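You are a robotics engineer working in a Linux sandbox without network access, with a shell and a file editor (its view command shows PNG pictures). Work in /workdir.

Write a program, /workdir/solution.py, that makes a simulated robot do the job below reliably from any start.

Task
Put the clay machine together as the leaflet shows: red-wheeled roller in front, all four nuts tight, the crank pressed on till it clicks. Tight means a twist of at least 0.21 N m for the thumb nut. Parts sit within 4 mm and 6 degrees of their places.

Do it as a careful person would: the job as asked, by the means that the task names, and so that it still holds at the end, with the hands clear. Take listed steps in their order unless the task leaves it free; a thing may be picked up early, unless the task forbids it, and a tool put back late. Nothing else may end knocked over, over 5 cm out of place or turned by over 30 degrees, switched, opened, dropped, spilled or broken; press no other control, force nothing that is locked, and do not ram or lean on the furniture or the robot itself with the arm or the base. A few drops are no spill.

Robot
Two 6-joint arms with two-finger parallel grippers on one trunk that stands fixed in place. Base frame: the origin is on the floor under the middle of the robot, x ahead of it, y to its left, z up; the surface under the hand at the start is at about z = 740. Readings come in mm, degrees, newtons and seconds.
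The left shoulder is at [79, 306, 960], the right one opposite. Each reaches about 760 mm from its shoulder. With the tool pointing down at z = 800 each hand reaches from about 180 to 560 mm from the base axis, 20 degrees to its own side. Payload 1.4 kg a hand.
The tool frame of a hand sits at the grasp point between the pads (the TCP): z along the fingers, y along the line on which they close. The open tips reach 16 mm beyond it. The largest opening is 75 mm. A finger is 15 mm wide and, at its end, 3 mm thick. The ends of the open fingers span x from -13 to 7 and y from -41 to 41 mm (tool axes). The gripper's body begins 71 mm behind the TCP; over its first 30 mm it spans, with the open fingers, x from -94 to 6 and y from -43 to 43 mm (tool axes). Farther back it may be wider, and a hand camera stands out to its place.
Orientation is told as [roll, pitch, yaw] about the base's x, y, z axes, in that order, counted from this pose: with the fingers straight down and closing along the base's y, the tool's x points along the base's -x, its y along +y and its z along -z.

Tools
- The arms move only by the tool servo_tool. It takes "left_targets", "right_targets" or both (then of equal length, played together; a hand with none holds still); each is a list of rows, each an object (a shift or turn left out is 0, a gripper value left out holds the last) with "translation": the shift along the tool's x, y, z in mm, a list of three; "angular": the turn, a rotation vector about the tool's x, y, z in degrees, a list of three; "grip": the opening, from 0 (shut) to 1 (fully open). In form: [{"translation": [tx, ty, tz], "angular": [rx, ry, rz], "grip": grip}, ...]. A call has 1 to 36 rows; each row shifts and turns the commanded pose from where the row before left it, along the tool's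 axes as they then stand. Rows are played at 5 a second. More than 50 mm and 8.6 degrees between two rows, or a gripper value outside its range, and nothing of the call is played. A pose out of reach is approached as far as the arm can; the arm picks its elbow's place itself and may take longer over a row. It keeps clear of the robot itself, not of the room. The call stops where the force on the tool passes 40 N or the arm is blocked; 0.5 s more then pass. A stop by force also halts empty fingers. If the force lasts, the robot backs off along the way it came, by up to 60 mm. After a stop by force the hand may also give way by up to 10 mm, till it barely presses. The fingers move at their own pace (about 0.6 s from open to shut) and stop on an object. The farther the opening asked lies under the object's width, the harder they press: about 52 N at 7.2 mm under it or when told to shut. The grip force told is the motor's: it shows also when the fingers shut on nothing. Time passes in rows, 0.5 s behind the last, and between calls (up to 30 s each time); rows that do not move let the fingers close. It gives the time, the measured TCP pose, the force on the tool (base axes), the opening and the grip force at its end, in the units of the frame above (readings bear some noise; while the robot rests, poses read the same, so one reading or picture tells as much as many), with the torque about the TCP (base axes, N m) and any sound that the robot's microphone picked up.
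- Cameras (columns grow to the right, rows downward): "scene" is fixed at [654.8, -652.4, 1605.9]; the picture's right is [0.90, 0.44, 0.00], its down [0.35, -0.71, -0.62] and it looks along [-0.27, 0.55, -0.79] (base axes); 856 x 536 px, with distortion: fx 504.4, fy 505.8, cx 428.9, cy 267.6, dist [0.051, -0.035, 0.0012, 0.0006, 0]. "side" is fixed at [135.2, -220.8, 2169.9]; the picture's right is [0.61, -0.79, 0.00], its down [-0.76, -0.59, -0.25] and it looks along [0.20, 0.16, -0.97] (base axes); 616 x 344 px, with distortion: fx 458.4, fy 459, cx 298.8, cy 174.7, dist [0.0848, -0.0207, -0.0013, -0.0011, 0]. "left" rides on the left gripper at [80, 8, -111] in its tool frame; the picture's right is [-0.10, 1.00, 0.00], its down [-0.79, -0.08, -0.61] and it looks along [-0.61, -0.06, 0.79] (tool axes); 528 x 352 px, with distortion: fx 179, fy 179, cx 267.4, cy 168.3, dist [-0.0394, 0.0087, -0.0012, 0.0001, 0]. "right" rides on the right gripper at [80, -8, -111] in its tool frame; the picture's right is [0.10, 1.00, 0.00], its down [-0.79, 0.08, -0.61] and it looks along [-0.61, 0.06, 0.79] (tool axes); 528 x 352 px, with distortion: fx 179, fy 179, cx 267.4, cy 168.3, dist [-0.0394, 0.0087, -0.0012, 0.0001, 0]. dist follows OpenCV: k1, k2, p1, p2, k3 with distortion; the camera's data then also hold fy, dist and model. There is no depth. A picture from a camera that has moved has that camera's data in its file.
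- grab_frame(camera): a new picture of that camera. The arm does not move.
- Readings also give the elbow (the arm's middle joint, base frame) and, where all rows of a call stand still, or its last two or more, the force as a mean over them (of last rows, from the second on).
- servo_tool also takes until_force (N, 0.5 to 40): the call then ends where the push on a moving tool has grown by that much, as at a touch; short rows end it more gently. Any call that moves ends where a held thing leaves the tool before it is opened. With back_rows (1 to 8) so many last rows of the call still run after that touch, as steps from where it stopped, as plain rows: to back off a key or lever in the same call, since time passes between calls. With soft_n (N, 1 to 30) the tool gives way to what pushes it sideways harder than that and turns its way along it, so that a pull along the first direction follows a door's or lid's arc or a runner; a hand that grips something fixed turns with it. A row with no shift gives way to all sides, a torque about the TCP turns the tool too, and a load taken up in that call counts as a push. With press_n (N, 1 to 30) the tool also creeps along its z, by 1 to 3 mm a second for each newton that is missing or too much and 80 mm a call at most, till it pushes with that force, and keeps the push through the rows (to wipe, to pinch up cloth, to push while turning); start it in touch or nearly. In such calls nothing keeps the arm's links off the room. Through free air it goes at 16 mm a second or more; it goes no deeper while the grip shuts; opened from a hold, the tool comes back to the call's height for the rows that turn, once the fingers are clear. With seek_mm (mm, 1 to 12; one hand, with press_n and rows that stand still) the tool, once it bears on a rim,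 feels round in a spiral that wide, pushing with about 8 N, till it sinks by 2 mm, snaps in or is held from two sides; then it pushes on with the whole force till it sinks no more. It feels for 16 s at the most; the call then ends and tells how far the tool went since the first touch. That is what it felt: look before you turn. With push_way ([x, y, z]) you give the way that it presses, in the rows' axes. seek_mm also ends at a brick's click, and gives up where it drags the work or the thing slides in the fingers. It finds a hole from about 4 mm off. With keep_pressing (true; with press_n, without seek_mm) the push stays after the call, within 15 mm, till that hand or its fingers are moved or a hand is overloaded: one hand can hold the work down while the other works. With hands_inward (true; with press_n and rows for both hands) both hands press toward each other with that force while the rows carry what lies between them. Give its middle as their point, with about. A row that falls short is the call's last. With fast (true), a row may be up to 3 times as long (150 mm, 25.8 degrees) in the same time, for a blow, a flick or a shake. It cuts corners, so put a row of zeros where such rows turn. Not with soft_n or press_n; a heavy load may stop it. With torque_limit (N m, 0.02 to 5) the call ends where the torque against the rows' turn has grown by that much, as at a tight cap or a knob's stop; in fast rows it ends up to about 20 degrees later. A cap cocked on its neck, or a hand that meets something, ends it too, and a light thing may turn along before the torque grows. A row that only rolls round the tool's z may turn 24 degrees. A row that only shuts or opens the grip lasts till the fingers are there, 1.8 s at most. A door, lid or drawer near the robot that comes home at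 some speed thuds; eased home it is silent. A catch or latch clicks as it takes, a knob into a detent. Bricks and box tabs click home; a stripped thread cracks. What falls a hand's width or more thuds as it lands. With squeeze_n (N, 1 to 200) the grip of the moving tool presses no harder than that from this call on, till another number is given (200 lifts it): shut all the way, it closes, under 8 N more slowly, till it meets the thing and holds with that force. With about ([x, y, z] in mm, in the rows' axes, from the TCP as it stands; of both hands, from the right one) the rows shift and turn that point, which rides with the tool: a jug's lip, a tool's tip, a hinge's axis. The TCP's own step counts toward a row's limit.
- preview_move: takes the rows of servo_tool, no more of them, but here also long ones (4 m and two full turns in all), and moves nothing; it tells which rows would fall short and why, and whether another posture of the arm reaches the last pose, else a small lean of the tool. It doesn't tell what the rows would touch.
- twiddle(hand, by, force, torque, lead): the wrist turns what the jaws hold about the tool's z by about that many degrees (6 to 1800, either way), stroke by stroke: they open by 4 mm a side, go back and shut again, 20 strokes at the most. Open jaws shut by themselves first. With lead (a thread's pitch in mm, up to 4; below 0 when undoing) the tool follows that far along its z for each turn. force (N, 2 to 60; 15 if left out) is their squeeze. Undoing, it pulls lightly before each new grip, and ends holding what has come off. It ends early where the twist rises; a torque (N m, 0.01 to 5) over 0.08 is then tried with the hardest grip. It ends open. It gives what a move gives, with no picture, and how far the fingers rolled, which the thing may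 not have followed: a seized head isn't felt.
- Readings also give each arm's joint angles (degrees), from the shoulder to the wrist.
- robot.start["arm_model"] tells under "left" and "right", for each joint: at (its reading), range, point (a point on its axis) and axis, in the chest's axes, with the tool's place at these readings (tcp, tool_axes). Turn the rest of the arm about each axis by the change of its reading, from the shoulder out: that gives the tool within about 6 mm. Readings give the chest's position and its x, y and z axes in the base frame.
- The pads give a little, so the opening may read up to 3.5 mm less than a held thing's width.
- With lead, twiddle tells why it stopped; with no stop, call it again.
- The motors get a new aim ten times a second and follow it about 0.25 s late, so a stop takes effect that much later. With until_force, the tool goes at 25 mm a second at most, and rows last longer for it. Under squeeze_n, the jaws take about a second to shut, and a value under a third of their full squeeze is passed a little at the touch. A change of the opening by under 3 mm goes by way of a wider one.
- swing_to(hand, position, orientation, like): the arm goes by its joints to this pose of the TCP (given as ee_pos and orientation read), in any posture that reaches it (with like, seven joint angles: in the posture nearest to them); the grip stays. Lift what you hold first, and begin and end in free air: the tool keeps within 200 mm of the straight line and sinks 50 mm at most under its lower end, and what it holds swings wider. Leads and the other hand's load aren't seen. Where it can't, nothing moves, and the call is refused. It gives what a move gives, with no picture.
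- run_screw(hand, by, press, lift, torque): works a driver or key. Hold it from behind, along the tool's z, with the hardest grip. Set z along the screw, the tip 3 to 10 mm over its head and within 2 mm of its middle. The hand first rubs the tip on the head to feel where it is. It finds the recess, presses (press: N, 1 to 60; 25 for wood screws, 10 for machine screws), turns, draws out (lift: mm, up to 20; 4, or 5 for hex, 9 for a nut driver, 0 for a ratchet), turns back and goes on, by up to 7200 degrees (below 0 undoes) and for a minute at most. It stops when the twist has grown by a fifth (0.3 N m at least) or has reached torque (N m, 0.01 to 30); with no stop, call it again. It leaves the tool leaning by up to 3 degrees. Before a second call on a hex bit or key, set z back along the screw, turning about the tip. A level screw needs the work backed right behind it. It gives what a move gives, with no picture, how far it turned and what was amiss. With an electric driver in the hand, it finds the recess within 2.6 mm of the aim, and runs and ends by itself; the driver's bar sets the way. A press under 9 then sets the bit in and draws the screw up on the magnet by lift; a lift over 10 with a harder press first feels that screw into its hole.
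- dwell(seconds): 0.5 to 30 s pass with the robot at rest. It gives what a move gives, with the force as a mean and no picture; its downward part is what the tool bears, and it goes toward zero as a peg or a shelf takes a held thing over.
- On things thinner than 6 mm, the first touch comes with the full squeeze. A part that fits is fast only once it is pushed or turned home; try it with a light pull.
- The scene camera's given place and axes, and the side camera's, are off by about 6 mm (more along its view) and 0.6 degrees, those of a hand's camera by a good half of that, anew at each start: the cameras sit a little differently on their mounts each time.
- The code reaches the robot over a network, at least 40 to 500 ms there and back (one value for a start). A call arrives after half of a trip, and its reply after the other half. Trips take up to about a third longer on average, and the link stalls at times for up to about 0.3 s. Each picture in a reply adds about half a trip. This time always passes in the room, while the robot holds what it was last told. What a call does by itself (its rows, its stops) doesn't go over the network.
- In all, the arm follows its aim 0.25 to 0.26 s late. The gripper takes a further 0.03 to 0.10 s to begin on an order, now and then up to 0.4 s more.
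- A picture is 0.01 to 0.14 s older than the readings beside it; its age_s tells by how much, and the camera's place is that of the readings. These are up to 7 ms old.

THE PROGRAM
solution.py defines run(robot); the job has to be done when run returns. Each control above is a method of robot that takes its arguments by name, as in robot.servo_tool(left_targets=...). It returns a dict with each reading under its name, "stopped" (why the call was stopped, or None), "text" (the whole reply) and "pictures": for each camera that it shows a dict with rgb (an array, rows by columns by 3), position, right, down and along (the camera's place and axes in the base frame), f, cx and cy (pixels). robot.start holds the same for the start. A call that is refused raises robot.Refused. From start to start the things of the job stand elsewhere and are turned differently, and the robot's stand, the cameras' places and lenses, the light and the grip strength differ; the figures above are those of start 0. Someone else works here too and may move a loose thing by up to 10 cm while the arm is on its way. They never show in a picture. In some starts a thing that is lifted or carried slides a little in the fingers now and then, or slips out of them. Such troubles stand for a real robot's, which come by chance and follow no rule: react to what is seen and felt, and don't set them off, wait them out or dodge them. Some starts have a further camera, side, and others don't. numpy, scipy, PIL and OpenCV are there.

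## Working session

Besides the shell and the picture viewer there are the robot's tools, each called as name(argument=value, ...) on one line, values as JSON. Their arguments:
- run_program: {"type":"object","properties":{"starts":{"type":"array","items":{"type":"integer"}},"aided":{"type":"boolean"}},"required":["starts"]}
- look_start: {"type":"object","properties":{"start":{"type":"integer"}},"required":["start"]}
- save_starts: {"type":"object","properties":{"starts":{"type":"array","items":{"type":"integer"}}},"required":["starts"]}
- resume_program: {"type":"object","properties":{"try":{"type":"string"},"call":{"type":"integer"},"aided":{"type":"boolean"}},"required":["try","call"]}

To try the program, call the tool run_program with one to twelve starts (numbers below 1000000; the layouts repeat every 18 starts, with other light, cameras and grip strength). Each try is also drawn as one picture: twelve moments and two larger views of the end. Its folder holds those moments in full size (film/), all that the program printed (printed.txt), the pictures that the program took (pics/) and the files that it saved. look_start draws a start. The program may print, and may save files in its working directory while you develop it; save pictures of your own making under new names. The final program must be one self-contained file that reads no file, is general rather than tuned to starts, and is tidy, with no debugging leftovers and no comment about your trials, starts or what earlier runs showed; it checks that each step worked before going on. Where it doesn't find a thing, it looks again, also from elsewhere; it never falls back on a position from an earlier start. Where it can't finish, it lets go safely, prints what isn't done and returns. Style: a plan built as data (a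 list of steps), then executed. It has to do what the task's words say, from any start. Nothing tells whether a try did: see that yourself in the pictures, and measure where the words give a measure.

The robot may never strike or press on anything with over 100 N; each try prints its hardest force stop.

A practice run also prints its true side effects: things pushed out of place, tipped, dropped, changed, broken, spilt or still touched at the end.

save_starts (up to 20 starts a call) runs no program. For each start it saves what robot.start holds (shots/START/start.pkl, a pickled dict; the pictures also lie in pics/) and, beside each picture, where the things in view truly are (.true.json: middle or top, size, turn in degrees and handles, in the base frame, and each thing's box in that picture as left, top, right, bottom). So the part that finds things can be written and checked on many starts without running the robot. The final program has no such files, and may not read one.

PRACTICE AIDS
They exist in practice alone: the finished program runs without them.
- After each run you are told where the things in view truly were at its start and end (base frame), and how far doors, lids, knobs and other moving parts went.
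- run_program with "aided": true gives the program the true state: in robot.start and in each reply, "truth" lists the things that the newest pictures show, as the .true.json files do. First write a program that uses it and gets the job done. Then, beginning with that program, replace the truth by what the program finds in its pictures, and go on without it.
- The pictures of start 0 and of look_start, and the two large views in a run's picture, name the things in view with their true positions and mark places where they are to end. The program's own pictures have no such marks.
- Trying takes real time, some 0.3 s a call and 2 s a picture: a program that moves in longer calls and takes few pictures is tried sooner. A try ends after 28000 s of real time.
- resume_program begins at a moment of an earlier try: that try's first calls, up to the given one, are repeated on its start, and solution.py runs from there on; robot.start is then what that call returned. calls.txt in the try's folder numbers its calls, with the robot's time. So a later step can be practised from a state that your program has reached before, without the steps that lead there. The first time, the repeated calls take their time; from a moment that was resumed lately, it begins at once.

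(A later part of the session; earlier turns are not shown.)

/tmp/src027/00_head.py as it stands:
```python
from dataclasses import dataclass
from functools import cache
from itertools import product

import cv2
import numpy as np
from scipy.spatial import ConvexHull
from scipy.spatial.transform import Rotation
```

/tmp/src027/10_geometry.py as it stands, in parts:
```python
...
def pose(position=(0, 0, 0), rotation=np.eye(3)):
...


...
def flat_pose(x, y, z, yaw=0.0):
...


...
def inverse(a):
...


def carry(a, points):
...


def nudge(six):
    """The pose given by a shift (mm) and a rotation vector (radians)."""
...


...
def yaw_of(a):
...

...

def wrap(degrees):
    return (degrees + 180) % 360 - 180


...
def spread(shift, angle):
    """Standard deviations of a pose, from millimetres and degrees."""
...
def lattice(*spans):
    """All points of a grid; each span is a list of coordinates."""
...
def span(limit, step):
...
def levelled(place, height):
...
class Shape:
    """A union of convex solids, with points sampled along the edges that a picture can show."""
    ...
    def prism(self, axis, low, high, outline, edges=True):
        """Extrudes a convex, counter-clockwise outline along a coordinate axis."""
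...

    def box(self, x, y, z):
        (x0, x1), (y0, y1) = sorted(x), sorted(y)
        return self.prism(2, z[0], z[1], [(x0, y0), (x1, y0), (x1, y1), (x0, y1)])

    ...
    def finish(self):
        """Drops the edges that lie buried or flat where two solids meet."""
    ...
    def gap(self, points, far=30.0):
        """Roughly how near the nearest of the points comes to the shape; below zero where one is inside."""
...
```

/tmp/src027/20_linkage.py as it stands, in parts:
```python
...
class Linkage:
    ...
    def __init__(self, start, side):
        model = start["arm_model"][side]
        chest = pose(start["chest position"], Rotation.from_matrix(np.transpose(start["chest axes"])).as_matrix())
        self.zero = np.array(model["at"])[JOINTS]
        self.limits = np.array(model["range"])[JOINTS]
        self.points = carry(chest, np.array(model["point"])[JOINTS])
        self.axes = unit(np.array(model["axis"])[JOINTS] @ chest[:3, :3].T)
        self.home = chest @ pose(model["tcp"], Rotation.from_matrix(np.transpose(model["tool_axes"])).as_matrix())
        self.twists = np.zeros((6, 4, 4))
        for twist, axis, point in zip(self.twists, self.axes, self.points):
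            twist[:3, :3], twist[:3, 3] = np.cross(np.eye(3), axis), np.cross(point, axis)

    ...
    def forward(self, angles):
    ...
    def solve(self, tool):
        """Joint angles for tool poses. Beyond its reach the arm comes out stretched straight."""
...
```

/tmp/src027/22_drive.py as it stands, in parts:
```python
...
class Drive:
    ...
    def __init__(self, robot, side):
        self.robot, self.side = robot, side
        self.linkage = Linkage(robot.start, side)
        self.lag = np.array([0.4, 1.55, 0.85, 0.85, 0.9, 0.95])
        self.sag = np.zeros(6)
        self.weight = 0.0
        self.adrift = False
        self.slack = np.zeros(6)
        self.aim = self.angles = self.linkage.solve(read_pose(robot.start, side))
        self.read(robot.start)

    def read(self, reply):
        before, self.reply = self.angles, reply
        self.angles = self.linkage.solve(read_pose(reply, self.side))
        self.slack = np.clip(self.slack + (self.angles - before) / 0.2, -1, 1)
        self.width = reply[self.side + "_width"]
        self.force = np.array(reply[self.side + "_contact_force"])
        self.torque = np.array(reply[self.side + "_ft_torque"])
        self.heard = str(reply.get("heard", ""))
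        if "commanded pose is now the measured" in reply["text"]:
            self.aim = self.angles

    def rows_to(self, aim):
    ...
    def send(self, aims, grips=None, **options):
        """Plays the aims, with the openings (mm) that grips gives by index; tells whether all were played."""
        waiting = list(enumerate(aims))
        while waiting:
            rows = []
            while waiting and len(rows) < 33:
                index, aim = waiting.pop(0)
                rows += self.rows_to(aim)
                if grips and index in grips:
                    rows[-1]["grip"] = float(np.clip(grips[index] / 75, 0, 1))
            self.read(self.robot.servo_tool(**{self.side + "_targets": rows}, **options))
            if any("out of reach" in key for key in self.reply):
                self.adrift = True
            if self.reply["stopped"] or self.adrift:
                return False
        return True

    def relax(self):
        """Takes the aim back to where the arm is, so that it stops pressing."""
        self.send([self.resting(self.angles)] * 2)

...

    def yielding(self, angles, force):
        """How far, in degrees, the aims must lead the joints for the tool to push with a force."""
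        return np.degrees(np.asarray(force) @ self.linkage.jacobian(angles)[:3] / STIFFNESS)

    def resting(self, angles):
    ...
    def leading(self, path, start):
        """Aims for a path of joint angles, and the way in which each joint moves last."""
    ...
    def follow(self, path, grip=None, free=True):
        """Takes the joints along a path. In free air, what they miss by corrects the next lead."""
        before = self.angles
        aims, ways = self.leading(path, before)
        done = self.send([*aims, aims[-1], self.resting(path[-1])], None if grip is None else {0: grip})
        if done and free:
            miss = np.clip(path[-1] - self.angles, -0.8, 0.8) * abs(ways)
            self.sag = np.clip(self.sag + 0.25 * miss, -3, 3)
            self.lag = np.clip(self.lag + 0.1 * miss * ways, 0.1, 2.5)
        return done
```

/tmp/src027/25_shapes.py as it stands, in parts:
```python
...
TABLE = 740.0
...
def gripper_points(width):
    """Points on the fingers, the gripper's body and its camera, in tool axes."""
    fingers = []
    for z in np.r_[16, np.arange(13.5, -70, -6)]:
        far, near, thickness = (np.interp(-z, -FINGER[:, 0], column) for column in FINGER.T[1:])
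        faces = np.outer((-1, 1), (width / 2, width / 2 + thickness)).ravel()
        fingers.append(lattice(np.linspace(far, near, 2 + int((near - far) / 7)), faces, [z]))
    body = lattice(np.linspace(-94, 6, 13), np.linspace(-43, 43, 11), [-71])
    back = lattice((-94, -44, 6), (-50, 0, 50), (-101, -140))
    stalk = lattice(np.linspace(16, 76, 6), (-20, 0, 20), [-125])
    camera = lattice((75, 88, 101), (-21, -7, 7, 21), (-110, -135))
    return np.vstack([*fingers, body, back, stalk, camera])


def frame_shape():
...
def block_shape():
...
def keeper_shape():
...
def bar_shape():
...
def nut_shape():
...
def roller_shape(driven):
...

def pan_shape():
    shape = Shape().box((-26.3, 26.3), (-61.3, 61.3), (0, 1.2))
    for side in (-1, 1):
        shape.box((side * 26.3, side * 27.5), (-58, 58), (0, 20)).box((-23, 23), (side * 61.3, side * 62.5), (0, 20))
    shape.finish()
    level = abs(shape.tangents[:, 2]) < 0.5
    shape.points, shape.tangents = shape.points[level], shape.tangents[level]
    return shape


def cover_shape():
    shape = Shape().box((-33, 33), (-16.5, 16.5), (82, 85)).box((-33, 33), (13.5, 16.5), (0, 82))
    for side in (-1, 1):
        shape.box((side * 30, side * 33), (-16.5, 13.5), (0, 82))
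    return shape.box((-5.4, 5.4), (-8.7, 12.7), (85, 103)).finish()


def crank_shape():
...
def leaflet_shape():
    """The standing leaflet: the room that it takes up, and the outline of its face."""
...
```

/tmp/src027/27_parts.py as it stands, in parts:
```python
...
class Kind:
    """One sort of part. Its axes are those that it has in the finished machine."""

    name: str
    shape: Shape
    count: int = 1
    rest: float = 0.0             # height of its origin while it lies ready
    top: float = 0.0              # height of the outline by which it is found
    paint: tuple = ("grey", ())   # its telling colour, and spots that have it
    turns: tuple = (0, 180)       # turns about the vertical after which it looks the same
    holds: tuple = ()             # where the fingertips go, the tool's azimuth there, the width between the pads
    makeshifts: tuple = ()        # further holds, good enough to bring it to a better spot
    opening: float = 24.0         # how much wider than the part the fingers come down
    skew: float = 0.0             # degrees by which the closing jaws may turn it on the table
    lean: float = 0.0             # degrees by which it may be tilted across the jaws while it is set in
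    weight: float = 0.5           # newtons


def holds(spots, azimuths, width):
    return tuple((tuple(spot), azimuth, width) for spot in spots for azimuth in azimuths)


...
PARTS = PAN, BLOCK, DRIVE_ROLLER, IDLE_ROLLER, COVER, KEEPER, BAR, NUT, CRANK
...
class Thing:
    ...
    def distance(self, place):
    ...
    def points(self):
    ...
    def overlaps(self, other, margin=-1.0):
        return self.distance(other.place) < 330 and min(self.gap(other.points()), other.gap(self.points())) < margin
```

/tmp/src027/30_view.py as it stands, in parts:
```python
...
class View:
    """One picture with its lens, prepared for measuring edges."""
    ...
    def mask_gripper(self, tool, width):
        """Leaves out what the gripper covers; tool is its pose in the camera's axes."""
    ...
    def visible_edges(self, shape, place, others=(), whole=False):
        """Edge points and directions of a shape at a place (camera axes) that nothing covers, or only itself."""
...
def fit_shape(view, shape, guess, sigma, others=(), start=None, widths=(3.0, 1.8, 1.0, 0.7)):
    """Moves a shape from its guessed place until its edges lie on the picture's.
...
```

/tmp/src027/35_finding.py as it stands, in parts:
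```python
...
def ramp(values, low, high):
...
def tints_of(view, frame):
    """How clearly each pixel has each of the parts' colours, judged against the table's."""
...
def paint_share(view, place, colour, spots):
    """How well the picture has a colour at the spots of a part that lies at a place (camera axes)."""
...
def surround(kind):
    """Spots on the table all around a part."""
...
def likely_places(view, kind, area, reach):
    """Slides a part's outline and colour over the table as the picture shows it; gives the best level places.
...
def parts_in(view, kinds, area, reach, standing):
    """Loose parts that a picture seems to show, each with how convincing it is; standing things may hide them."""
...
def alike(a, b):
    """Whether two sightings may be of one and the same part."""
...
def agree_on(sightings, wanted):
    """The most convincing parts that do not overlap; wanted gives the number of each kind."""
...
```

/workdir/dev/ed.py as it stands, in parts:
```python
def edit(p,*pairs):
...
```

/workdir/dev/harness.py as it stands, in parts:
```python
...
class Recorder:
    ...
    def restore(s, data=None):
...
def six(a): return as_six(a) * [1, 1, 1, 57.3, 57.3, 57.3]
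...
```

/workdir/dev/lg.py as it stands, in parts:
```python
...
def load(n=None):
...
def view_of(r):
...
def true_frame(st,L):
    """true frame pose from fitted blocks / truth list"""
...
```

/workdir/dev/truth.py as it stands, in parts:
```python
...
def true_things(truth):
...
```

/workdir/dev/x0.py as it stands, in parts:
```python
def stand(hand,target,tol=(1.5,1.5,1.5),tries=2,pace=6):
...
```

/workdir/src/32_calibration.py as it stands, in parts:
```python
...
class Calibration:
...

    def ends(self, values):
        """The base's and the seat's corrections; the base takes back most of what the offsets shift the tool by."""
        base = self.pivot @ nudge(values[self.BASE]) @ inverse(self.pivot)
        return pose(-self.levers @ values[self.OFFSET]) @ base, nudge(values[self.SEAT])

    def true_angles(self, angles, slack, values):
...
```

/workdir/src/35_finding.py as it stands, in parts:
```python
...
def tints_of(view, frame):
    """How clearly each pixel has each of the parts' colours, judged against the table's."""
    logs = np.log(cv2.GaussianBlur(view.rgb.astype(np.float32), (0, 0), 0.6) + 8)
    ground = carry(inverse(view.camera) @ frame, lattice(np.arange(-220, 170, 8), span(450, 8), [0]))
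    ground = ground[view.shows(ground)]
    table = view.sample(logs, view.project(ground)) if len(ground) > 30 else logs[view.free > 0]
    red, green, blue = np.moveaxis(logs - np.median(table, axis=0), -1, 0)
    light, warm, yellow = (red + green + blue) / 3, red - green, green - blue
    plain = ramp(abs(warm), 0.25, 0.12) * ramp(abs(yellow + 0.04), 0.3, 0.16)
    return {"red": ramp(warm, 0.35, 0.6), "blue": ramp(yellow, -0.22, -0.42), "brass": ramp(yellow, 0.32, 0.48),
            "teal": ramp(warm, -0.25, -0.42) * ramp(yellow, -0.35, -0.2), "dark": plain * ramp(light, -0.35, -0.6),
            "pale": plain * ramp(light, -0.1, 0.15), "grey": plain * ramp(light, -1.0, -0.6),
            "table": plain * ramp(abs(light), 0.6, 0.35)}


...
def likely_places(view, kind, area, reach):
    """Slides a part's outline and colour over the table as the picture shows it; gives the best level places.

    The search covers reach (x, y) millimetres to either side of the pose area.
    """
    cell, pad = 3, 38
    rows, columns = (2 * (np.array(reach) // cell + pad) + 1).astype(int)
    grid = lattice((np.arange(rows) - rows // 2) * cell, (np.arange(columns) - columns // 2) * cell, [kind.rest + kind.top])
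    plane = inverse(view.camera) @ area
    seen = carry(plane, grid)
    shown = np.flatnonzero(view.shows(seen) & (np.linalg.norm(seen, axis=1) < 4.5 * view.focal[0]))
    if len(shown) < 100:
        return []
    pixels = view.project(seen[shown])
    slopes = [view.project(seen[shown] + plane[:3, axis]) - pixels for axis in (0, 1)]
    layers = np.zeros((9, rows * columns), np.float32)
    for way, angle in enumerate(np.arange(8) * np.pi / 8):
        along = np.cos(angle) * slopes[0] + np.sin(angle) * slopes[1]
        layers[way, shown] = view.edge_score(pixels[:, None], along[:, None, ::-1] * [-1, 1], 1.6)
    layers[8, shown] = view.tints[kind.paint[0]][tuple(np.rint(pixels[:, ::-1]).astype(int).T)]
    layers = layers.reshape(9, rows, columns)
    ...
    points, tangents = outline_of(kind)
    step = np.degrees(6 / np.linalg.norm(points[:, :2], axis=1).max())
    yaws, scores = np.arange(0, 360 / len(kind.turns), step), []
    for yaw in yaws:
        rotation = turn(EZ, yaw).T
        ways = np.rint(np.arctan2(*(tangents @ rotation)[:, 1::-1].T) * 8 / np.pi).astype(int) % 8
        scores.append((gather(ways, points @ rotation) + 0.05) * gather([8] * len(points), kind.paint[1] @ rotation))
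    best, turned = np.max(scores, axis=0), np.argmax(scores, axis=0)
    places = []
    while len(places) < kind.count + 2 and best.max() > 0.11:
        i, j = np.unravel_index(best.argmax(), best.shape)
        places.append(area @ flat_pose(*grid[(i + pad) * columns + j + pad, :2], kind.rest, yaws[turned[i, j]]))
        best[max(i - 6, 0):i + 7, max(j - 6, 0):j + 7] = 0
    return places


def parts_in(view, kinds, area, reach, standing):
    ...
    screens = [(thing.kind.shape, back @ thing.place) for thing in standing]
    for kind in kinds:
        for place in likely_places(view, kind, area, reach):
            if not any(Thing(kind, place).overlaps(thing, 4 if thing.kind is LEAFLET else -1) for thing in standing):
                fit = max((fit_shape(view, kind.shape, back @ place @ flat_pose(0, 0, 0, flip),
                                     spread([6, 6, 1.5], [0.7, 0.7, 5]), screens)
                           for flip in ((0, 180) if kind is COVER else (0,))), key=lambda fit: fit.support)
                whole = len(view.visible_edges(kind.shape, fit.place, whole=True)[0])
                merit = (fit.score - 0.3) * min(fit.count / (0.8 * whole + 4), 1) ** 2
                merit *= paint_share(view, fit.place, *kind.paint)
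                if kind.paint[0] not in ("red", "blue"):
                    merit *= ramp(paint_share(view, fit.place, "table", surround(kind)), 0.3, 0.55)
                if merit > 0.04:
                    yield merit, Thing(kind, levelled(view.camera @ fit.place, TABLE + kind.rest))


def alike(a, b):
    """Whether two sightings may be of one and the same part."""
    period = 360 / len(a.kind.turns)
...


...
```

View /workdir/v/a.png

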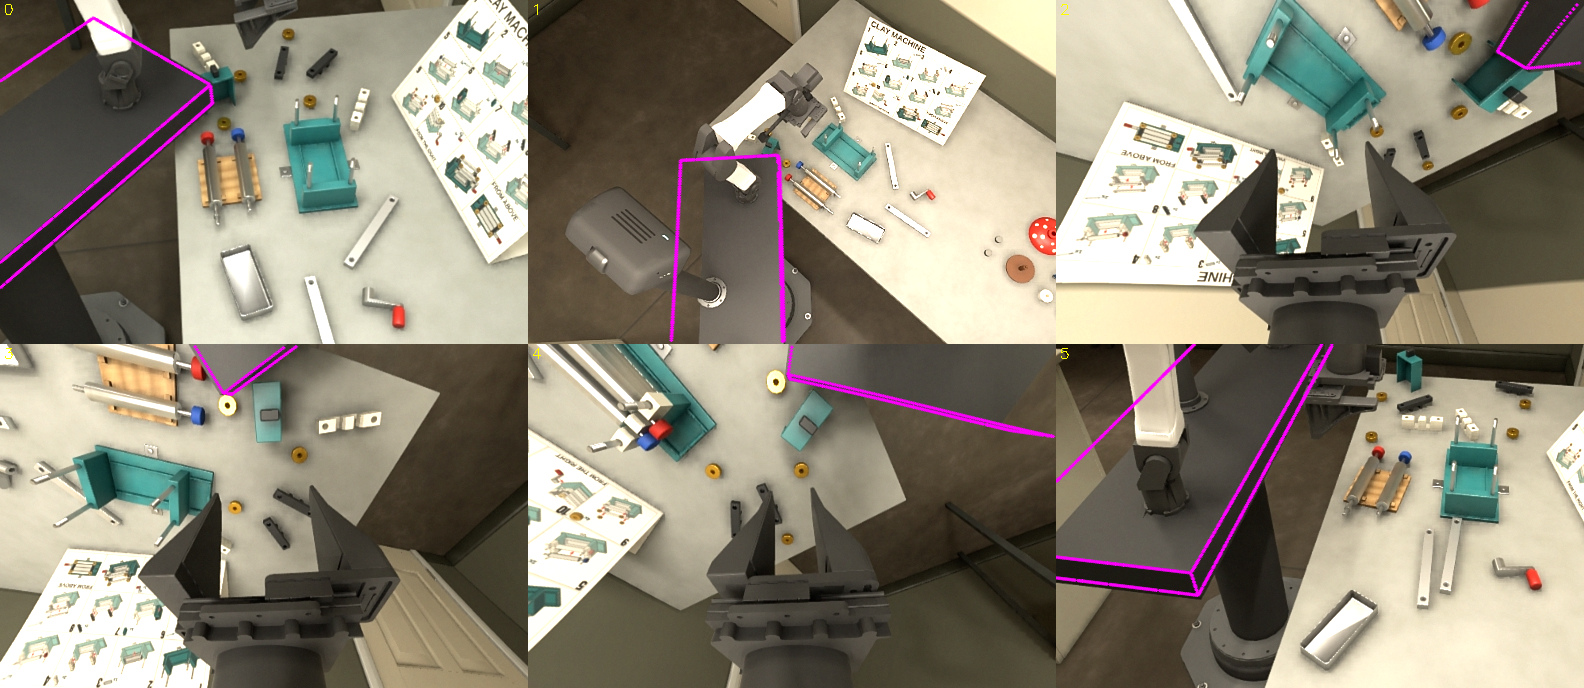

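```bash
cd /workdir && cat > /tmp/c.py <<'E'
exec(open('/workdir/dev/lg.py').read())
S={}
for d in sorted(glob.glob('runs/027_*')):
    if not os.path.exists(d+'/log.pkl'): continue
    st,L=pickle.load(open(d+'/log.pkl','rb')); T=true_frame(st,L)
    line=[]
    for r in L:
        if 'seen' in r: S.setdefault(r['part'][0],[]).append(np.r_[r['seen']*[1,1,1,57,57,57],r['part'][1:3]])
        if 'stroke' in r:
            s=r['stroke']; line.append('%s%.0f/%.2f'%('*' if s[3] else '',s[0],s[2]))
        elif line and r['tag']!='tighten': print(d[9:],' '.join(line[:2]+['..']+line[-4:])); line=[]
    if T is not None:
        last={}
        for r in L:
            for t in r.get('truth',[]):
                if t['name'] in('drive cover','crumb pan'): last[t['name']]=(carry(inverse(T),t['centre']).round(1).tolist(),round(wrap(t['yaw']-yaw_of(T)),1),t['tilt'])
        print('   ',d[9:],last)
for k,v in S.items(): v=np.array(v); print(k,len(v),'med',np.median(v,0),'\n      max',abs(v).max(0)[:6],'min',v.min(0)[6:])
E
python /tmp/c.py; cat dev/q3.py; cat dev/sv.py; cat dev/truth.py; tail -3 runs/027_start0/calls.txt | cut -c1-200
```

```text
start1 84/0.14 84/0.13 .. 82/0.14 82/0.19 *80/-0.09 *1/-0.31
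start1 128/0.14 129/0.13 .. 129/0.18 129/0.12 *117/-0.53 *6/-0.57
    start1 {'crumb pan': ([0.0, 3.5, 18.0], np.float64(-90.0), 0), 'drive cover': ([0.0, 101.5, 59.0], np.float64(-90.0), 0)}
    start10 {'crumb pan': ([-0.5, 3.0, 18.0], np.float64(90.4), 0), 'drive cover': ([-1.2, 104.0, 59.0], np.float64(-89.6), 0)}
start12 108/0.12 109/0.13 .. 108/0.12 108/0.22 *12/-0.25 *2/-0.37
start12 134/0.12 133/0.08 .. 133/0.10 133/0.16 *15/-0.36 *5/-0.44
    start12 {'crumb pan': ([5.0, 2.0, 21.0], np.float64(-91.0), 5), 'drive cover': ([-6.0, 160.0, 32.0], np.float64(-110.0), 90)}
    start14 {'crumb pan': ([2.0, 2.5, 18.0], np.float64(90.0), 0), 'drive cover': ([-288.0, 518.5, 218.0], np.float64(-69.0), 15)}
start16 104/0.17 104/0.12 .. 105/0.14 104/0.12 *85/-0.40 *-0/-0.19
start16 167/0.13 167/0.12 .. 167/0.15 167/0.13 *154/-0.20 *13/-0.23
start16 133/0.15 134/0.16 .. 133/0.16 134/0.12 *132/-0.09 *16/-0.25
start16 168/0.14 168/0.15 .. 168/0.12 168/0.14 *158/-0.24 *12/-0.68
    start16 {'crumb pan': ([0.5, -0.5, 18.0], np.float64(-90.4), 0), 'drive cover': ([1.2, 102.5, 59.0], np.float64(-90.4), 0)}
start17 74/0.18 75/0.17 .. 74/0.15 74/0.20 *23/-0.33 *2/-0.44
start17 116/0.17 116/0.13 .. *8/-0.08 117/0.14 *17/-0.34 *7/-0.33
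start17 109/0.17 109/0.12 .. 107/0.13 107/0.24 *10/-0.23 *5/-0.39
start17 164/0.14 165/0.09 .. 168/0.07 *76/-0.30 *64/-0.23 *12/-0.47
    start17 {'crumb pan': ([6.0, 1.5, 21.0], np.float64(90.0), 6), 'drive cover': ([0.0, 101.5, 59.0], np.float64(-90.0), 0)}
start2 114/0.13 114/0.10 .. 114/0.13 114/0.17 *31/-0.52 *-2/-0.41
    start2 {'crumb pan': ([5.0, 0.5, 21.0], np.float64(88.0), 5), 'drive cover': ([-1.0, 103.5, 59.0], np.float64(-90.0), 0)}
    start3 {'crumb pan': ([0.7, 2.8, 18.0], np.float64(90.0), 0), 'drive cover': ([-180.3, 202.2, 51.0], np.float64(-73.0), 0)}
    start5 {'crumb pan': ([0.0, 1.5, 18.0], np.float64(-90.0), 0), 'drive cover': ([178.0, 378.5, 51.0], np.float64(52.0), 0)}
    start9 {'crumb pan': ([5.0, 0.5, 21.0], np.float64(-93.0), 5), 'drive cover': ([-2.0, 104.5, 59.0], np.float64(-90.0), 0)}
crumb pan 11 med [ -0.45   0.09   1.19   0.25  -0.22   0.12   0.57 260.  ] 
      max [1.19 1.18 4.06 3.07 2.15 1.14] min [  0.43 171.  ]
bearing block 26 med [  0.46   0.21   0.79  -0.16  -0.18  -0.1    0.71 150.  ] 
      max [ 1.17  1.34 50.99  0.94  0.43  0.94] min [  0.57 107.  ]
drive roller 10 med [  0.58  -0.6    0.41  -0.47   0.    -0.08   0.67 145.  ] 
      max [0.95 1.3  2.08 1.5  0.   0.25] min [  0.62 130.  ]
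idle roller 10 med [  0.67  -0.16  -0.    -0.48  -0.    -0.05   0.69 130.5 ] 
      max [1.2  1.05 1.39 1.31 0.   0.21] min [  0.61 117.  ]
drive cover 7 med [  0.61  -0.34  -1.08   0.05   0.19  -0.02   0.63 176.  ] 
      max [0.97 2.04 1.49 1.26 0.45 3.29] min [  0.36 134.  ]
roller keeper 17 med [  0.15  -0.08   1.43  -0.09  -0.06  -0.13   0.75 127.  ] 
      max [ 0.81  1.53 24.24  1.34  0.82  0.69] min [  0.55 111.  ]
tie bar 11 med [  0.29   0.05  -0.22  -0.08  -0.04  -0.03   0.69 127.  ] 
      max [1.28 0.53 3.46 1.82 0.69 0.42] min [  0.61 104.  ]
exec(open('/workdir/dev/lg.py').read())
for d in sorted(glob.glob('runs/%s*'%sys.argv[1])):
    st,L=pickle.load(open(d+'/log.pkl','rb')); F=bench_of(d).frame.place; T=true_frame(st,L); print(d,six(inverse(F)@T))
    for r in L:
        if 'load' in r:
            name,score,count,held,change,slid,sup,sl=r['load']; k=KINDS[name]
            P=inverse(F)@r['camera']@r['mount']@held; c=carry(P,centre(k))
            tr=[carry(inverse(T),t['centre']) for t in r['truth'] if t['name']==name]
            e=c-min(tr,key=lambda x:np.linalg.norm(x-c)) if tr else None
            if slid or e is None or np.linalg.norm(e)>2.2: print(' ',r['n'],name,'%.2f %d'%(score,count),'SLID' if slid else '',np.round(sup),'chg',np.round(change[:3],1),np.round(np.degrees(change[3:]),1),'err',np.round(e,1) if tr else None)
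exec(open('/workdir/dev/lg.py').read())
class Rb: start=None; Refused=None
def survey_data(d):
    st,L=pickle.load(open(d+'/log.pkl','rb')); r=Recorder(Rb); b,raw=r.restore(open(d+'/ck_views.pkl','rb').read()); views=[]
    for rgb,f,c,lens,cam,free in raw:
        v=View(dict(rgb=rgb,f=f[0],fy=f[1],cx=c[0],cy=c[1],dist=lens,right=cam[:3,0],down=cam[:3,1],along=cam[:3,2],position=cam[:3,3])); v.free=free; views.append(v)
    T={}
    for r in [st]+L:
        for t in r.get('truth',[]): T[t['name'],tuple(t['centre'])]=t
    return b,views,list(T.values())
KINDS={k.name:k for k in (PAN,BLOCK,DRIVE_ROLLER,IDLE_ROLLER,COVER,KEEPER,BAR,NUT,CRANK)}
def true_things(truth):
    out=[]
    for t in truth:
        k=KINDS.get(t['name'])
        if k is None: continue
        yaw=t['yaw']+{'crumb pan':90,'bearing block':90,'roller keeper':90,'tie bar':90,'drive cover':90}.get(k.name,0)
        off={'drive roller':(0,3,0),'idle roller':(0,-7.5,0),'crank':(-24.5,29,0)}.get(k.name,(0,0,0))
        out.append(Thing(k,flat_pose(*t['centre'][:2],TABLE+k.rest,yaw)@pose(off)))
    return out
GOALS=[(PAN,(0,0,7),55),(BLOCK,(0,75,58),70),(BLOCK,(0,-75,58),70),(DRIVE_ROLLER,(-13.5,0,69),40),(IDLE_ROLLER,(13.5,0,69),40),(COVER,(0,103.5,7),80),
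 (KEEPER,(0,75,86),42),(KEEPER,(0,-75,86),42),(BAR,(37,0,97),30),(BAR,(-37,0,97),30)]+[(NUT,(x,y,109),18) for x in(37,-37) for y in(75,-75)]
23 85.5 s grab_frame
24 89.5 s servo_tool
25 89.8 s grab_frame
```

```bash
cd /workdir && cat > /tmp/e1.py <<'E'
exec(open('/workdir/dev/ed.py').read())
edit('src/00_head.py',('from dataclasses import dataclass\nfrom functools import cache\nfrom itertools import product',
 'from contextlib import contextmanager, suppress\nfrom dataclasses import dataclass\nfrom functools import cache\nfrom itertools import islice, product'))
edit('src/10_geometry.py',
 ('''    def box(self, x, y, z):
        (x0, x1), (y0, y1) = sorted(x), sorted(y)
        return self.prism(2, z[0], z[1], [(x0, y0), (x1, y0), (x1, y1), (x0, y1)])''',
  '''    def box(self, x, y, z, edges=True):
        (x0, x1), (y0, y1) = sorted(x), sorted(y)
        return self.prism(2, z[0], z[1], [(x0, y0), (x1, y0), (x1, y1), (x0, y1)], edges)'''),
 ('''def wrap(degrees):''','''def angle_between(a, b):
    """Degrees by which two poses are turned against each other; b may be a stack."""
    return np.degrees(np.arccos(np.clip(((a[:3, :3] * b[..., :3, :3]).sum((-2, -1)) - 1) / 2, -1, 1)))


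def wrap(degrees):'''))
edit('src/20_linkage.py',
 ('''        chest = pose(start["chest position"],''','''        self.chest = chest = pose(start["chest position"],'''))
edit('src/22_drive.py',
 ('''        self.adrift = False
        self.slack''','''        self.adrift = False
        self.heard = ""
        self.slack'''),
 ('''        self.force = np.array(reply[self.side + "_contact_force"])
''',''),
 ('''        self.heard = str(reply.get("heard", ""))
        if "commanded pose is now the measured" in reply["text"]:
            self.aim = self.angles
''','''        self.heard += str(reply.get("heard") or "")
'''),
 ('''            if any("out of reach" in key for key in self.reply):
                self.adrift = True
            if self.reply["stopped"] or self.adrift:
                return False
        return True
''','''            if self.reply["stopped"] or any("out of reach" in key for key in self.reply):
                self.adrift = True
                return False
        return True
'''),
 (('    def relax(self):','    def yielding('),'''    def relax(self, grips=None):
        """Takes the aim back to where the arm is, so that it stops pressing."""
        self.send([self.aim if self.adrift else self.resting(self.angles)] * 2, grips)
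        self.anchor()

    def anchor(self):
        """After a call that was cut short, commands the present pose outright, so that the aim is known again."""
        if self.adrift:
            self.aim, self.adrift = self.angles, False
            tool = self.linkage.forward(self.resting(self.angles))
            orientation = Rotation.from_matrix(tool[:3, :3] * [-1, 1, -1]).as_euler("xyz", degrees=True)
            with suppress(self.robot.Refused):
                self.read(self.robot.swing_to(hand=self.side, position=tool[:3, 3].tolist(), orientation=orientation.tolist(),
                                              like=self.reply[self.side + "_joint angles"]))
                self.aim = self.linkage.solve(tool)

'''),
 ('''        before = self.angles
        aims, ways = self.leading(path, before)
''','''        self.anchor()
        aims, ways = self.leading(path, self.angles)
'''),
 ('if done and free:','if done and free and path[-1][2] > 40:'))
edit('src/32_calibration.py',
 ('''    def ends(self, values):
        """The base's and the seat's corrections; the base takes back most of what the offsets shift the tool by."""
        base = self.pivot @ nudge(values[self.BASE]) @ inverse(self.pivot)
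        return pose(-self.levers @ values[self.OFFSET]) @ base, nudge(values[self.SEAT])
''','''    def stand(self, values=None):
        """Where the robot's own base frame lies."""
        return self.pivot @ nudge((self.values if values is None else values)[self.BASE]) @ inverse(self.pivot)

    def ends(self, values):
        """The base's and the seat's corrections; the base takes back most of what the offsets shift the tool by."""
        return pose(-self.levers @ values[self.OFFSET]) @ self.stand(values), nudge(values[self.SEAT])
'''))
edit('src/25_shapes.py',
 ('''    body = lattice(np.linspace(-94, 6, 13), np.linspace(-43, 43, 11), [-71])
    back = lattice((-94, -44, 6), (-50, 0, 50), (-101, -140))
    stalk = lattice(np.linspace(16, 76, 6), (-20, 0, 20), [-125])
    camera = lattice((75, 88, 101), (-21, -7, 7, 21), (-110, -135))
    return np.vstack([*fingers, body, back, stalk, camera])''',
 '''    body = lattice(span(50, 7.5) - 44, span(43, 7.5), [-71])
    heel = lattice([-94], span(46, 8), (-85, -101, -120, -140))
    back = lattice((-69, -44, -19, 6), (-50, 50), (-101, -140))
    stalk = lattice(np.linspace(14, 70, 9), span(20, 7), [-125])
    camera = lattice(span(13, 7) + 88, span(21, 7), (-110, -135))
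    return np.vstack([*fingers, body, heel, back, stalk, camera])'''),
 (('def pan_shape():','def cover_shape'),'''def pan_shape():
    """The pan shines like a mirror; only the outline of its rim is to be trusted in a picture."""
    shape = Shape().box((-26.3, 26.3), (-61.3, 61.3), (0, 1.2), False)
    for side in (-1, 1):
        shape.box((side * 26.6, side * 27.2), (-58, 58), (0, 19.6), False)
        shape.box((-23, 23), (side * 61.6, side * 62.2), (0, 19.6), False)
    rim = [(22.5 * x + 5 * np.cos(angle), 57.5 * y + 5 * np.sin(angle), 20)
           for corner, (x, y) in enumerate(((1, 1), (-1, 1), (-1, -1), (1, -1)))
           for angle in np.radians(90 * corner + np.array([0, 45, 90]))]
    return shape.line(np.array(rim + rim[:1])).finish()


'''))
edit('src/27_parts.py',
 ('''    holds: tuple = ()             # where the fingertips go, the tool's azimuth there, the width between the pads
''','''    holds: tuple = ()             # ways to hold it while it is fitted
'''),
 ('''    skew: float = 0.0             # degrees by which the closing jaws may turn it on the table
''',''),
 (('def holds(','PARTS = '),'''def holds(spots, azimuths, width, skew=0):
    """Where the fingertips go, the tool's azimuth, the width there, and by how much the jaws may turn the part."""
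    return tuple((tuple(spot), azimuth, width, skew) for spot in spots for azimuth in azimuths)


ALONG, ACROSS = (0, 180), (-90, 90)
WHEEL, WHEEL_RADIUS = lattice((-5, 5), (94, 99), [4]), 12.7
FRAME = Kind("frame", frame_shape())
LEAFLET = Kind("leaflet", leaflet_shape())
ROLLER_REST = Kind("roller rest", Shape().box((-55, 55), (-55, 55), (0, 5)).finish())
SHOULDERS = Kind("robot's shoulders", Shape().box((-100, 160), (-432, 432), (-220, -110)).finish())
PAN = Kind("crumb pan", pan_shape(), top=20, paint=("grey", lattice((-15, 15), (-45, 0, 45), [20])),
           holds=holds([(0, y, 8) for y in (0, -20, 20)], ACROSS, 55), lean=12)
BLOCK = Kind("bearing block", block_shape(), 2, top=28, paint=("pale", lattice((-27, -3, 3, 27), (-4, 4), [28])),
             holds=holds([(0, 0, 4)], ALONG, 18, 45), makeshifts=holds(lattice((-35, 35), [0], [4]), ALONG, 18, 45))
DRIVE_ROLLER = Kind("drive roller", roller_shape(True), rest=20, paint=("red", WHEEL), turns=(0,),
                    holds=holds([(0, 0, -8)], ACROSS, 26), lean=16, weight=2)
IDLE_ROLLER = Kind("idle roller", roller_shape(False), rest=20, paint=("blue", WHEEL), turns=(0,),
                   holds=holds([(0, 0, -7)], ACROSS, 26), lean=16, weight=2)
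COVER = Kind("drive cover", cover_shape(), top=85, paint=("teal", lattice((-26, -16, 16, 26), (-8, 8), [85])), turns=(0,),
             holds=holds([(0, 2, 89.5)], ALONG, 21.4) + holds([(0, 2, 89.5)], ACROSS, 10.8, 24),
             makeshifts=holds(lattice((-20, 20), [0], [68]), ALONG, 33))
KEEPER = Kind("roller keeper", keeper_shape(), 2, rest=12, top=11, paint=("dark", lattice(span(26, 13), (-4, 4), [11])),
              holds=holds([(0, 0, 0)], ALONG, 18, 45), makeshifts=holds(lattice((-35, 35), [0], [-1]), ALONG, 18, 45))
BAR = Kind("tie bar", bar_shape(), 2, top=12, paint=("grey", lattice((-4, 4), span(60, 30), [12])),
           holds=holds([(0, y, 1.5) for y in (0, -25, 25)], ACROSS, 18, 35),
           makeshifts=holds(lattice([0], (-60, 60), [1.5]), ACROSS, 18, 35), lean=16)
NUT = Kind("thumb nut", nut_shape(), 4, top=16, paint=("brass", lattice((-6, 6), (-6, 6), [16])),
           turns=tuple(range(0, 360, 15)), holds=holds([(0, 0, 3)], (0,), 27.6))
CRANK = Kind("crank", crank_shape(), rest=10, paint=("red", lattice((46, 53), (-34, -42, -50), [3])), turns=(0,),
             holds=holds([(25, -23, -6)], ALONG, 5.6, 15), opening=16,
             makeshifts=holds([(0, -12, -7)], ACROSS, 20, 15) + holds([(50, -42, -7)], ACROSS, 19, 15))
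ROLLERS = DRIVE_ROLLER, IDLE_ROLLER
'''),
 ('''        return self.distance(other.place) < 330 and min(self.gap(other.points()), other.gap(self.points())) < margin''',
  '''        twice = self.kind is other.kind and self.distance(other.place) < 15
        return twice or min(other.gap(self.points()), self.gap(other.points())) < margin'''))
edit('src/35_finding.py',
 ('"teal": ramp(warm, -0.25, -0.42)','"teal": ramp(warm, -0.15, -0.32)'),
 ('gives the best level places.','gives level places, best first.'),
 ('''    if len(shown) < 100:
        return []''','''    if len(shown) < 100:
        return'''),
 ('''    places = []
    while len(places) < kind.count + 2 and best.max() > 0.11:
        i, j = np.unravel_index(best.argmax(), best.shape)
        places.append(area @ flat_pose(*grid[(i + pad) * columns + j + pad, :2], kind.rest, yaws[turned[i, j]]))
        best[max(i - 6, 0):i + 7, max(j - 6, 0):j + 7] = 0
    return places
''','''    while best.max() > 0.11:
        i, j = np.unravel_index(best.argmax(), best.shape)
        yield area @ flat_pose(*grid[(i + pad) * columns + j + pad, :2], kind.rest, yaws[turned[i, j]])
        best[max(i - 6, 0):i + 7, max(j - 6, 0):j + 7] = 0
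'''),
 (('''    for kind in kinds:
        for place in likely_places''','def alike('),'''    for kind in kinds:
        vacant = (place for place in islice(likely_places(view, kind, area, reach), 30)
                  if not any(Thing(kind, place).overlaps(thing, 4 if thing.kind is LEAFLET else -3) for thing in standing))
        for place in islice(vacant, kind.count + 2):
            fit = max((fit_shape(view, kind.shape, back @ place @ flat_pose(0, 0, 0, flip),
                                 spread([6, 6, 1.5], [0.7, 0.7, 5]), screens)
                       for flip in ((0, 180) if kind is COVER else (0,))), key=lambda fit: fit.support)
            whole = len(view.visible_edges(kind.shape, fit.place, whole=True)[0])
            merit = (fit.score - 0.3) * min(fit.count / (0.8 * whole + 4), 1) ** 2
            merit *= paint_share(view, fit.place, *kind.paint)
            if kind.paint[0] not in ("red", "blue", "teal"):
                merit *= ramp(paint_share(view, fit.place, "table", surround(kind)), 0.3, 0.55)
            if merit > 0.04:
                yield merit, Thing(kind, levelled(view.camera @ fit.place, TABLE + kind.rest))


'''))
E
python /tmp/e1.py && cat dev/ed.py && (timeout 560 python dev/d2.py '024*' > /tmp/d2.txt 2>&1; cut -c1-330 /tmp/d2.txt)
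```

```text
def edit(p,*pairs):
    p='/workdir/'+p; s=open(p).read()
    for a,b in pairs:
        if isinstance(a,tuple):
            i=s.index(a[0]); a=s[i:s.index(a[1],i) if a[1] else None]
        assert s.count(a)==1,(p,a,s.count(a)); s=s.replace(a,b)
    open(p,'w').write(s)
runs/024_start0 t 4.7 39.6 leaf [848.27 -78.63  -4.26] [([832.0, -80.0], -5.0)] per view [14, 13, 14, 13, 4, 3, 3, 0, 5, 8, 7, 5, 0, 4]
  , pan MISSED, block 0.96/1, keeper 1.03/0, bar 1.04/3, block 0.78/1, keeper 1.16/1, bar 0.97/1, roller 0.73/2, roller 0.65/2, cover 0.68/2, crank 0.94/1, nut 1.04/1, nut 1.04/1, nut 1.06/1, nut 1.15/1
   WRONG [('crumb pan', array([695.7 ,  74.28, 174.93]), np.float64(0.58))] rivals [('crumb pan', np.float64(0.58), 44), ('crumb pan', np.float64(0.46), 36), ('tie bar', np.float64(0.43), 23), ('crank', np.float64(0.41), 16), ('tie bar', np.float64(0.4), 31), ('tie bar', np.float64(0.32), 48)]
runs/024_start13 t 6.1 42.6 leaf [815.48  62.78  -0.33] [([811.0, 69.0], -3.0)] per view [8, 14, 8, 14, 6, 6, 3, 4, 7, 7, 7, 6, 0, 6]
  , pan 0.70/2, block 0.80/4, keeper 1.08/2, bar 0.94/2, block 0.71/1, keeper 1.10/1, bar 0.66/1, roller 0.62/2, roller 0.61/2, cover 0.77/3, crank 0.47/2, nut 0.98/2, nut 1.05/0, nut 0.90/2, nut 1.15/2
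   WRONG [] rivals [('crumb pan', np.float64(0.54), 35), ('tie bar', np.float64(0.51), 22), ('crumb pan', np.float64(0.45), 24), ('crumb pan', np.float64(0.41), 44), ('tie bar', np.float64(0.39), 20), ('tie bar', np.float64(0.32), 34)]
runs/024_start15 t 3.9 42.0 leaf [816.1  119.31  -0.03] [([814.0, 120.0], 0.0)] per view [10, 11, 12, 13, 8, 4, 4, 1, 6, 7, 6, 5, 0, 6]
  , pan 0.69/10, block 0.88/4, keeper 1.09/1, bar 1.08/2, block 1.01/2, keeper 0.98/1, bar 1.14/2, roller 0.50/1, roller 0.85/3, cover 0.94/4, crank 0.97/1, nut 0.94/0, nut 0.99/0, nut 1.17/0, nut 1.19/1
   WRONG [] rivals [('tie bar', np.float64(0.58), 22), ('crumb pan', np.float64(0.4), 65), ('crumb pan', np.float64(0.39), 35), ('crumb pan', np.float64(0.34), 28), ('crumb pan', np.float64(0.33), 31), ('crumb pan', np.float64(0.3), 105)]
runs/024_start3 t 4.5 36.7 leaf [635.28 678.3   54.57] [([631.0, 671.0], 54.0)] per view [14, 9, 13, 6, 5, 7, 2, 1, 5, 0, 2]
  , pan 0.73/7, block 0.51/0, keeper 1.02/1, bar 0.68/0, block 0.83/1, keeper 0.58/2, bar 0.95/4, roller 0.84/0, roller 0.67/3, cover MISSED, crank 0.83/1, nut 1.02/2, nut 0.95/0, nut 0.90/2, nut 1.05/1
   WRONG [('drive cover', array([327.66, 495.4 ,  45.62]), np.float64(0.18))] rivals [('tie bar', np.float64(0.51), 29), ('tie bar', np.float64(0.49), 30), ('crumb pan', np.float64(0.48), 45), ('crumb pan', np.float64(0.45), 47), ('bearing block', np.float64(0.44), 35), ('tie bar', np.float64(0.42), 20)]
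runs/024_start5 t 3.8 40.5 leaf [811.51   2.03  -0.83] [([791.0, -3.0], -1.0)] per view [2, 14, 4, 13, 2, 1, 0, 1, 0, 1, 0, 0, 0, 0]
  , pan 0.86/2, block 0.63/5, keeper MISSED, bar 1.11/1, block MISSED, keeper MISSED, bar 0.57/0, roller 0.62/3, roller 0.69/3, cover 0.62/4, crank 0.90/0, nut 0.78/17, nut MISSED, nut MISSED, nut 0.75/3
   WRONG [('thumb nut', array([586.34, 223.7 ,  -0.08]), np.float64(0.89)), ('thumb nut', array([349.61, 158.51,  -0.08]), np.float64(0.76)), ('roller keeper', array([447.23, 144.31,  27.54]), np.float64(0.7)), ('roller keeper', array([510.36, 333.63,  -4.27]), np.float64(0.49))] rivals [('thumb nut', np.float64(0.89), 21), ('th
runs/024_start9 t 3.8 41.7 leaf [ 863.   -237.63    1.22] [([845.0, -234.0], 1.0)] per view [9, 12, 8, 13, 2, 5, 2, 1, 6, 9, 6, 3, 0, 2]
  , pan MISSED, block 0.58/0, keeper 1.18/1, bar 1.25/0, block 0.45/3, keeper 0.97/0, bar 1.03/2, roller 0.57/5, roller 0.72/4, cover 0.64/2, crank 0.55/2, nut 0.69/1, nut 1.03/1, nut 0.78/0, nut 0.97/1
   WRONG [('crumb pan', array([ 363.73, -399.72,    3.85]), np.float64(0.63))] rivals [('crumb pan', np.float64(0.63), 20), ('crumb pan', np.float64(0.54), 16), ('bearing block', np.float64(0.5), 41), ('bearing block', np.float64(0.39), 8), ('bearing block', np.float64(0.39), 25), ('crumb pan', np.float64(0.35), 56)]
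```

```bash
cd /workdir && cat > /tmp/e2.py <<'E'
exec(open('/workdir/dev/ed.py').read())
edit('src/25_shapes.py',
 (('def pan_shape():','def cover_shape'),'''def pan_shape():
    shape = Shape().box((-26.3, 26.3), (-61.3, 61.3), (0, 1.2))
    for side in (-1, 1):
        shape.box((side * 26.3, side * 27.5), (-58, 58), (0, 20)).box((-23, 23), (side * 61.3, side * 62.5), (0, 20))
    shape.finish()
    level = abs(shape.tangents[:, 2]) < 0.5
    shape.points, shape.tangents = shape.points[level], shape.tangents[level]
    return shape


def pan_rim():
    """The pan shines like a mirror; only the outline of its rim is sharp enough to measure by."""
    rim = [(22.5 * x + 5 * np.cos(angle), 57.5 * y + 5 * np.sin(angle), 20)
           for corner, (x, y) in enumerate(((1, 1), (-1, 1), (-1, -1), (1, -1)))
           for angle in np.radians(90 * corner + np.array([0, 45, 90]))]
    return Shape().line(np.array(rim + rim[:1])).finish()


'''))
edit('src/10_geometry.py',(''', z, edges=True):
        (x0''',''', z):
        (x0'''),('(x0, y1)], edges)','(x0, y1)])'))
edit('src/27_parts.py',
 ('''    weight: float = 0.5           # newtons
''','''    weight: float = 0.5           # newtons
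    gauge: Shape = None           # the edges to measure it by, if not all of them

    def __post_init__(self):
        self.gauge = self.gauge or self.shape
'''),('ACROSS, 55), lean=12)','ACROSS, 55), lean=12, gauge=pan_rim())'))
E
python /tmp/e2.py; cat > dev/d3.py <<'E'
# detector test on logged surveys: python dev/d3.py 'GLOB' [kind names]
exec(open('/workdir/dev/lg.py').read())
def survey(d):
    st,L=pickle.load(open(d+'/log.pkl','rb')); b=Recorder(Rb).restore(open(d+'/ck_0.pkl','rb').read())[0]; V=[]; T={}
    for c in b.fixed: v=View(st['pictures'][c]); v.camera=b.fixed[c]; V.append(v)
    for r in [st]+L:
        for t in r.get('truth',[]): T[t['name'],tuple(t['centre'])]=t
        if r.get('call')=='grab_frame':
            v=view_of(r); c=r['args']['camera']
            if c in b.fixed: v.camera=b.fixed[c]
            else: v.mask_gripper(r['mount'],75)
            V.append(v)
        if 'stock' in r: break
    return b,V,list(T.values())
if __name__=='__main__':
  K=[k for k in PARTS if not sys.argv[2:] or any(a in k.name for a in sys.argv[2:])]
  for d in sorted(glob.glob('runs/%s'%sys.argv[1])):
    if not os.path.exists(d+'/log.pkl'): continue
    b,V,T=survey(d); true=[t for t in true_things(T) if t.kind in K]; F=b.frame.place; t1=time.time(); h=b.hands[0]
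    standing=b.things[:2]+[Thing(SHOULDERS,h.calibration.stand()@pose((0,0,960)))]; S=[]; per=[]
    for v in V:
        v.tints=tints_of(v,F); s=list(parts_in(v,K,F@pose((-20,0,0)),(290,540),standing)); S+=s; per.append(s)
    t2=time.time(); found=agree_on(S,{k:k.count for k in K})
    for t in true: t.place=h.calibration.stand()@t.place
    print(d,'t %.1f'%(t2-t1),'per view',[sum(any(alike(t,x) for _,x in s) for t in true) for s in per])
    line=[]
    for t in true:
        m=[f for f in found if alike(t,f)]
        line.append('%s %s'%(t.kind.name.split()[-1],'%.2f/%.0f'%(m[0].merit,m[0].distance(t.place)) if m else 'MISSED'))
    print('  ',*line,sep=', ')
    print('   WRONG',[(f.kind.name,six(f.place)[[0,1,5]],round(float(f.merit),2)) for f in found if not any(alike(t,f) for t in true)],'rivals',[(x.kind.name,round(float(x.merit),2),round(min(x.distance(t.place) for t in true))) for m,x in sorted(S,key=lambda s:-getattr(s[1],'merit',0)) if hasattr(x,'merit') and min(x.distance(t.place) for t in true)>60][:4],flush=True)
E
timeout 500 python dev/d3.py '027*' cover pan 2>&1 | cut -c1-300
```

```text
runs/027_start1 t 20.4 per view [2, 1, 2, 2, 0, 0, 1, 0, 1, 1, 0, 0, 0, 1]
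  , pan 0.76/3, cover 0.80/1
   WRONG [] rivals [('crumb pan', 0.36, 208), ('drive cover', 0.17, 254), ('crumb pan', 0.14, 231), ('drive cover', 0.12, 243)]
runs/027_start10 t 23.1 per view [2, 0, 1, 1, 0, 1, 0, 1, 1, 1, 1, 1, 0, 0]
  , pan 0.65/7, cover 0.93/6
   WRONG [] rivals [('crumb pan', 0.37, 183), ('crumb pan', 0.21, 147), ('drive cover', 0.2, 130), ('crumb pan', 0.17, 220)]
runs/027_start12 t 24.8 per view [1, 1, 1, 0, 0, 0, 0, 0, 1, 1, 0, 0, 0, 2]
  , pan 0.58/5, cover 0.73/5
   WRONG [] rivals [('crumb pan', 0.16, 63), ('crumb pan', 0.15, 234), ('drive cover', 0.15, 283), ('drive cover', 0.14, 206)]
runs/027_start14 t 21.8 per view [0, 2, 0, 1, 1, 0, 0, 0, 1, 0, 0, 0, 0, 1]
  , pan 0.74/7, cover 0.49/3
   WRONG [] rivals [('crumb pan', 0.48, 407), ('drive cover', 0.32, 268), ('crumb pan', 0.3, 436), ('drive cover', 0.28, 257)]
runs/027_start16 t 20.4 per view [1, 2, 1, 2, 0, 0, 0, 0, 1, 1, 0, 0, 0, 1]
  , pan 0.70/6, cover 0.61/4
   WRONG [] rivals [('crumb pan', 0.25, 131), ('crumb pan', 0.19, 179), ('drive cover', 0.13, 289), ('drive cover', 0.12, 273)]
runs/027_start17 t 19.0 per view [2, 1, 1, 2, 0, 0, 0, 0, 1, 0, 0, 0, 0, 0]
  , pan 0.69/5, cover 0.80/5
   WRONG [] rivals [('crumb pan', 0.44, 322), ('crumb pan', 0.33, 336), ('drive cover', 0.08, 413), ('crumb pan', 0.08, 206)]
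runs/027_start2 t 15.6 per view [1, 1, 2, 2, 0, 1, 0, 1, 2, 1, 1, 0, 0, 2]
  , pan 0.80/8, cover 1.01/9
   WRONG [] rivals [('drive cover', 0.18, 82), ('crumb pan', 0.18, 250), ('crumb pan', 0.17, 241), ('crumb pan', 0.09, 72)]
runs/027_start3 t 10.8 per view [0, 0, 0, 0, 0, 0, 0, 0, 0, 0, 1]
  , pan MISSED, cover MISSED
   WRONG [('crumb pan', array([434.01, 186.05,  57.77]), 0.91), ('drive cover', array([128.04, 469.98,  62.66]), 0.34)] rivals [('drive cover', 0.18, 190), ('drive cover', 0.18, 190), ('crumb pan', 0.16, 170), ('drive cover', 0.08, 267)]
runs/027_start5 t 12.6 per view [1, 2, 2, 2, 0, 0, 0, 1, 1, 0, 0, 1, 0, 0]
  , pan 0.90/6, cover 0.83/10
   WRONG [] rivals [('crumb pan', 0.36, 300), ('drive cover', 0.15, 316), ('crumb pan', 0.14, 121), ('crumb pan', 0.09, 288)]
runs/027_start6 t 16.3 per view [1, 2, 1, 2, 0, 1, 0, 1, 0, 1, 1, 0, 0, 2]
  , pan 0.47/6, cover 1.04/5
   WRONG [] rivals [('drive cover', 0.17, 128), ('crumb pan', 0.13, 296), ('crumb pan', 0.13, 288), ('crumb pan', 0.08, 279)]
runs/027_start9 t 16.3 per view [1, 1, 1, 1, 0, 1, 1, 1, 2, 0, 0, 0, 0, 1]
  , pan 0.78/4, cover 0.83/6
   WRONG [] rivals [('drive cover', 0.31, 248), ('drive cover', 0.25, 238), ('crumb pan', 0.09, 224), ('drive cover', 0.04, 294)]
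```

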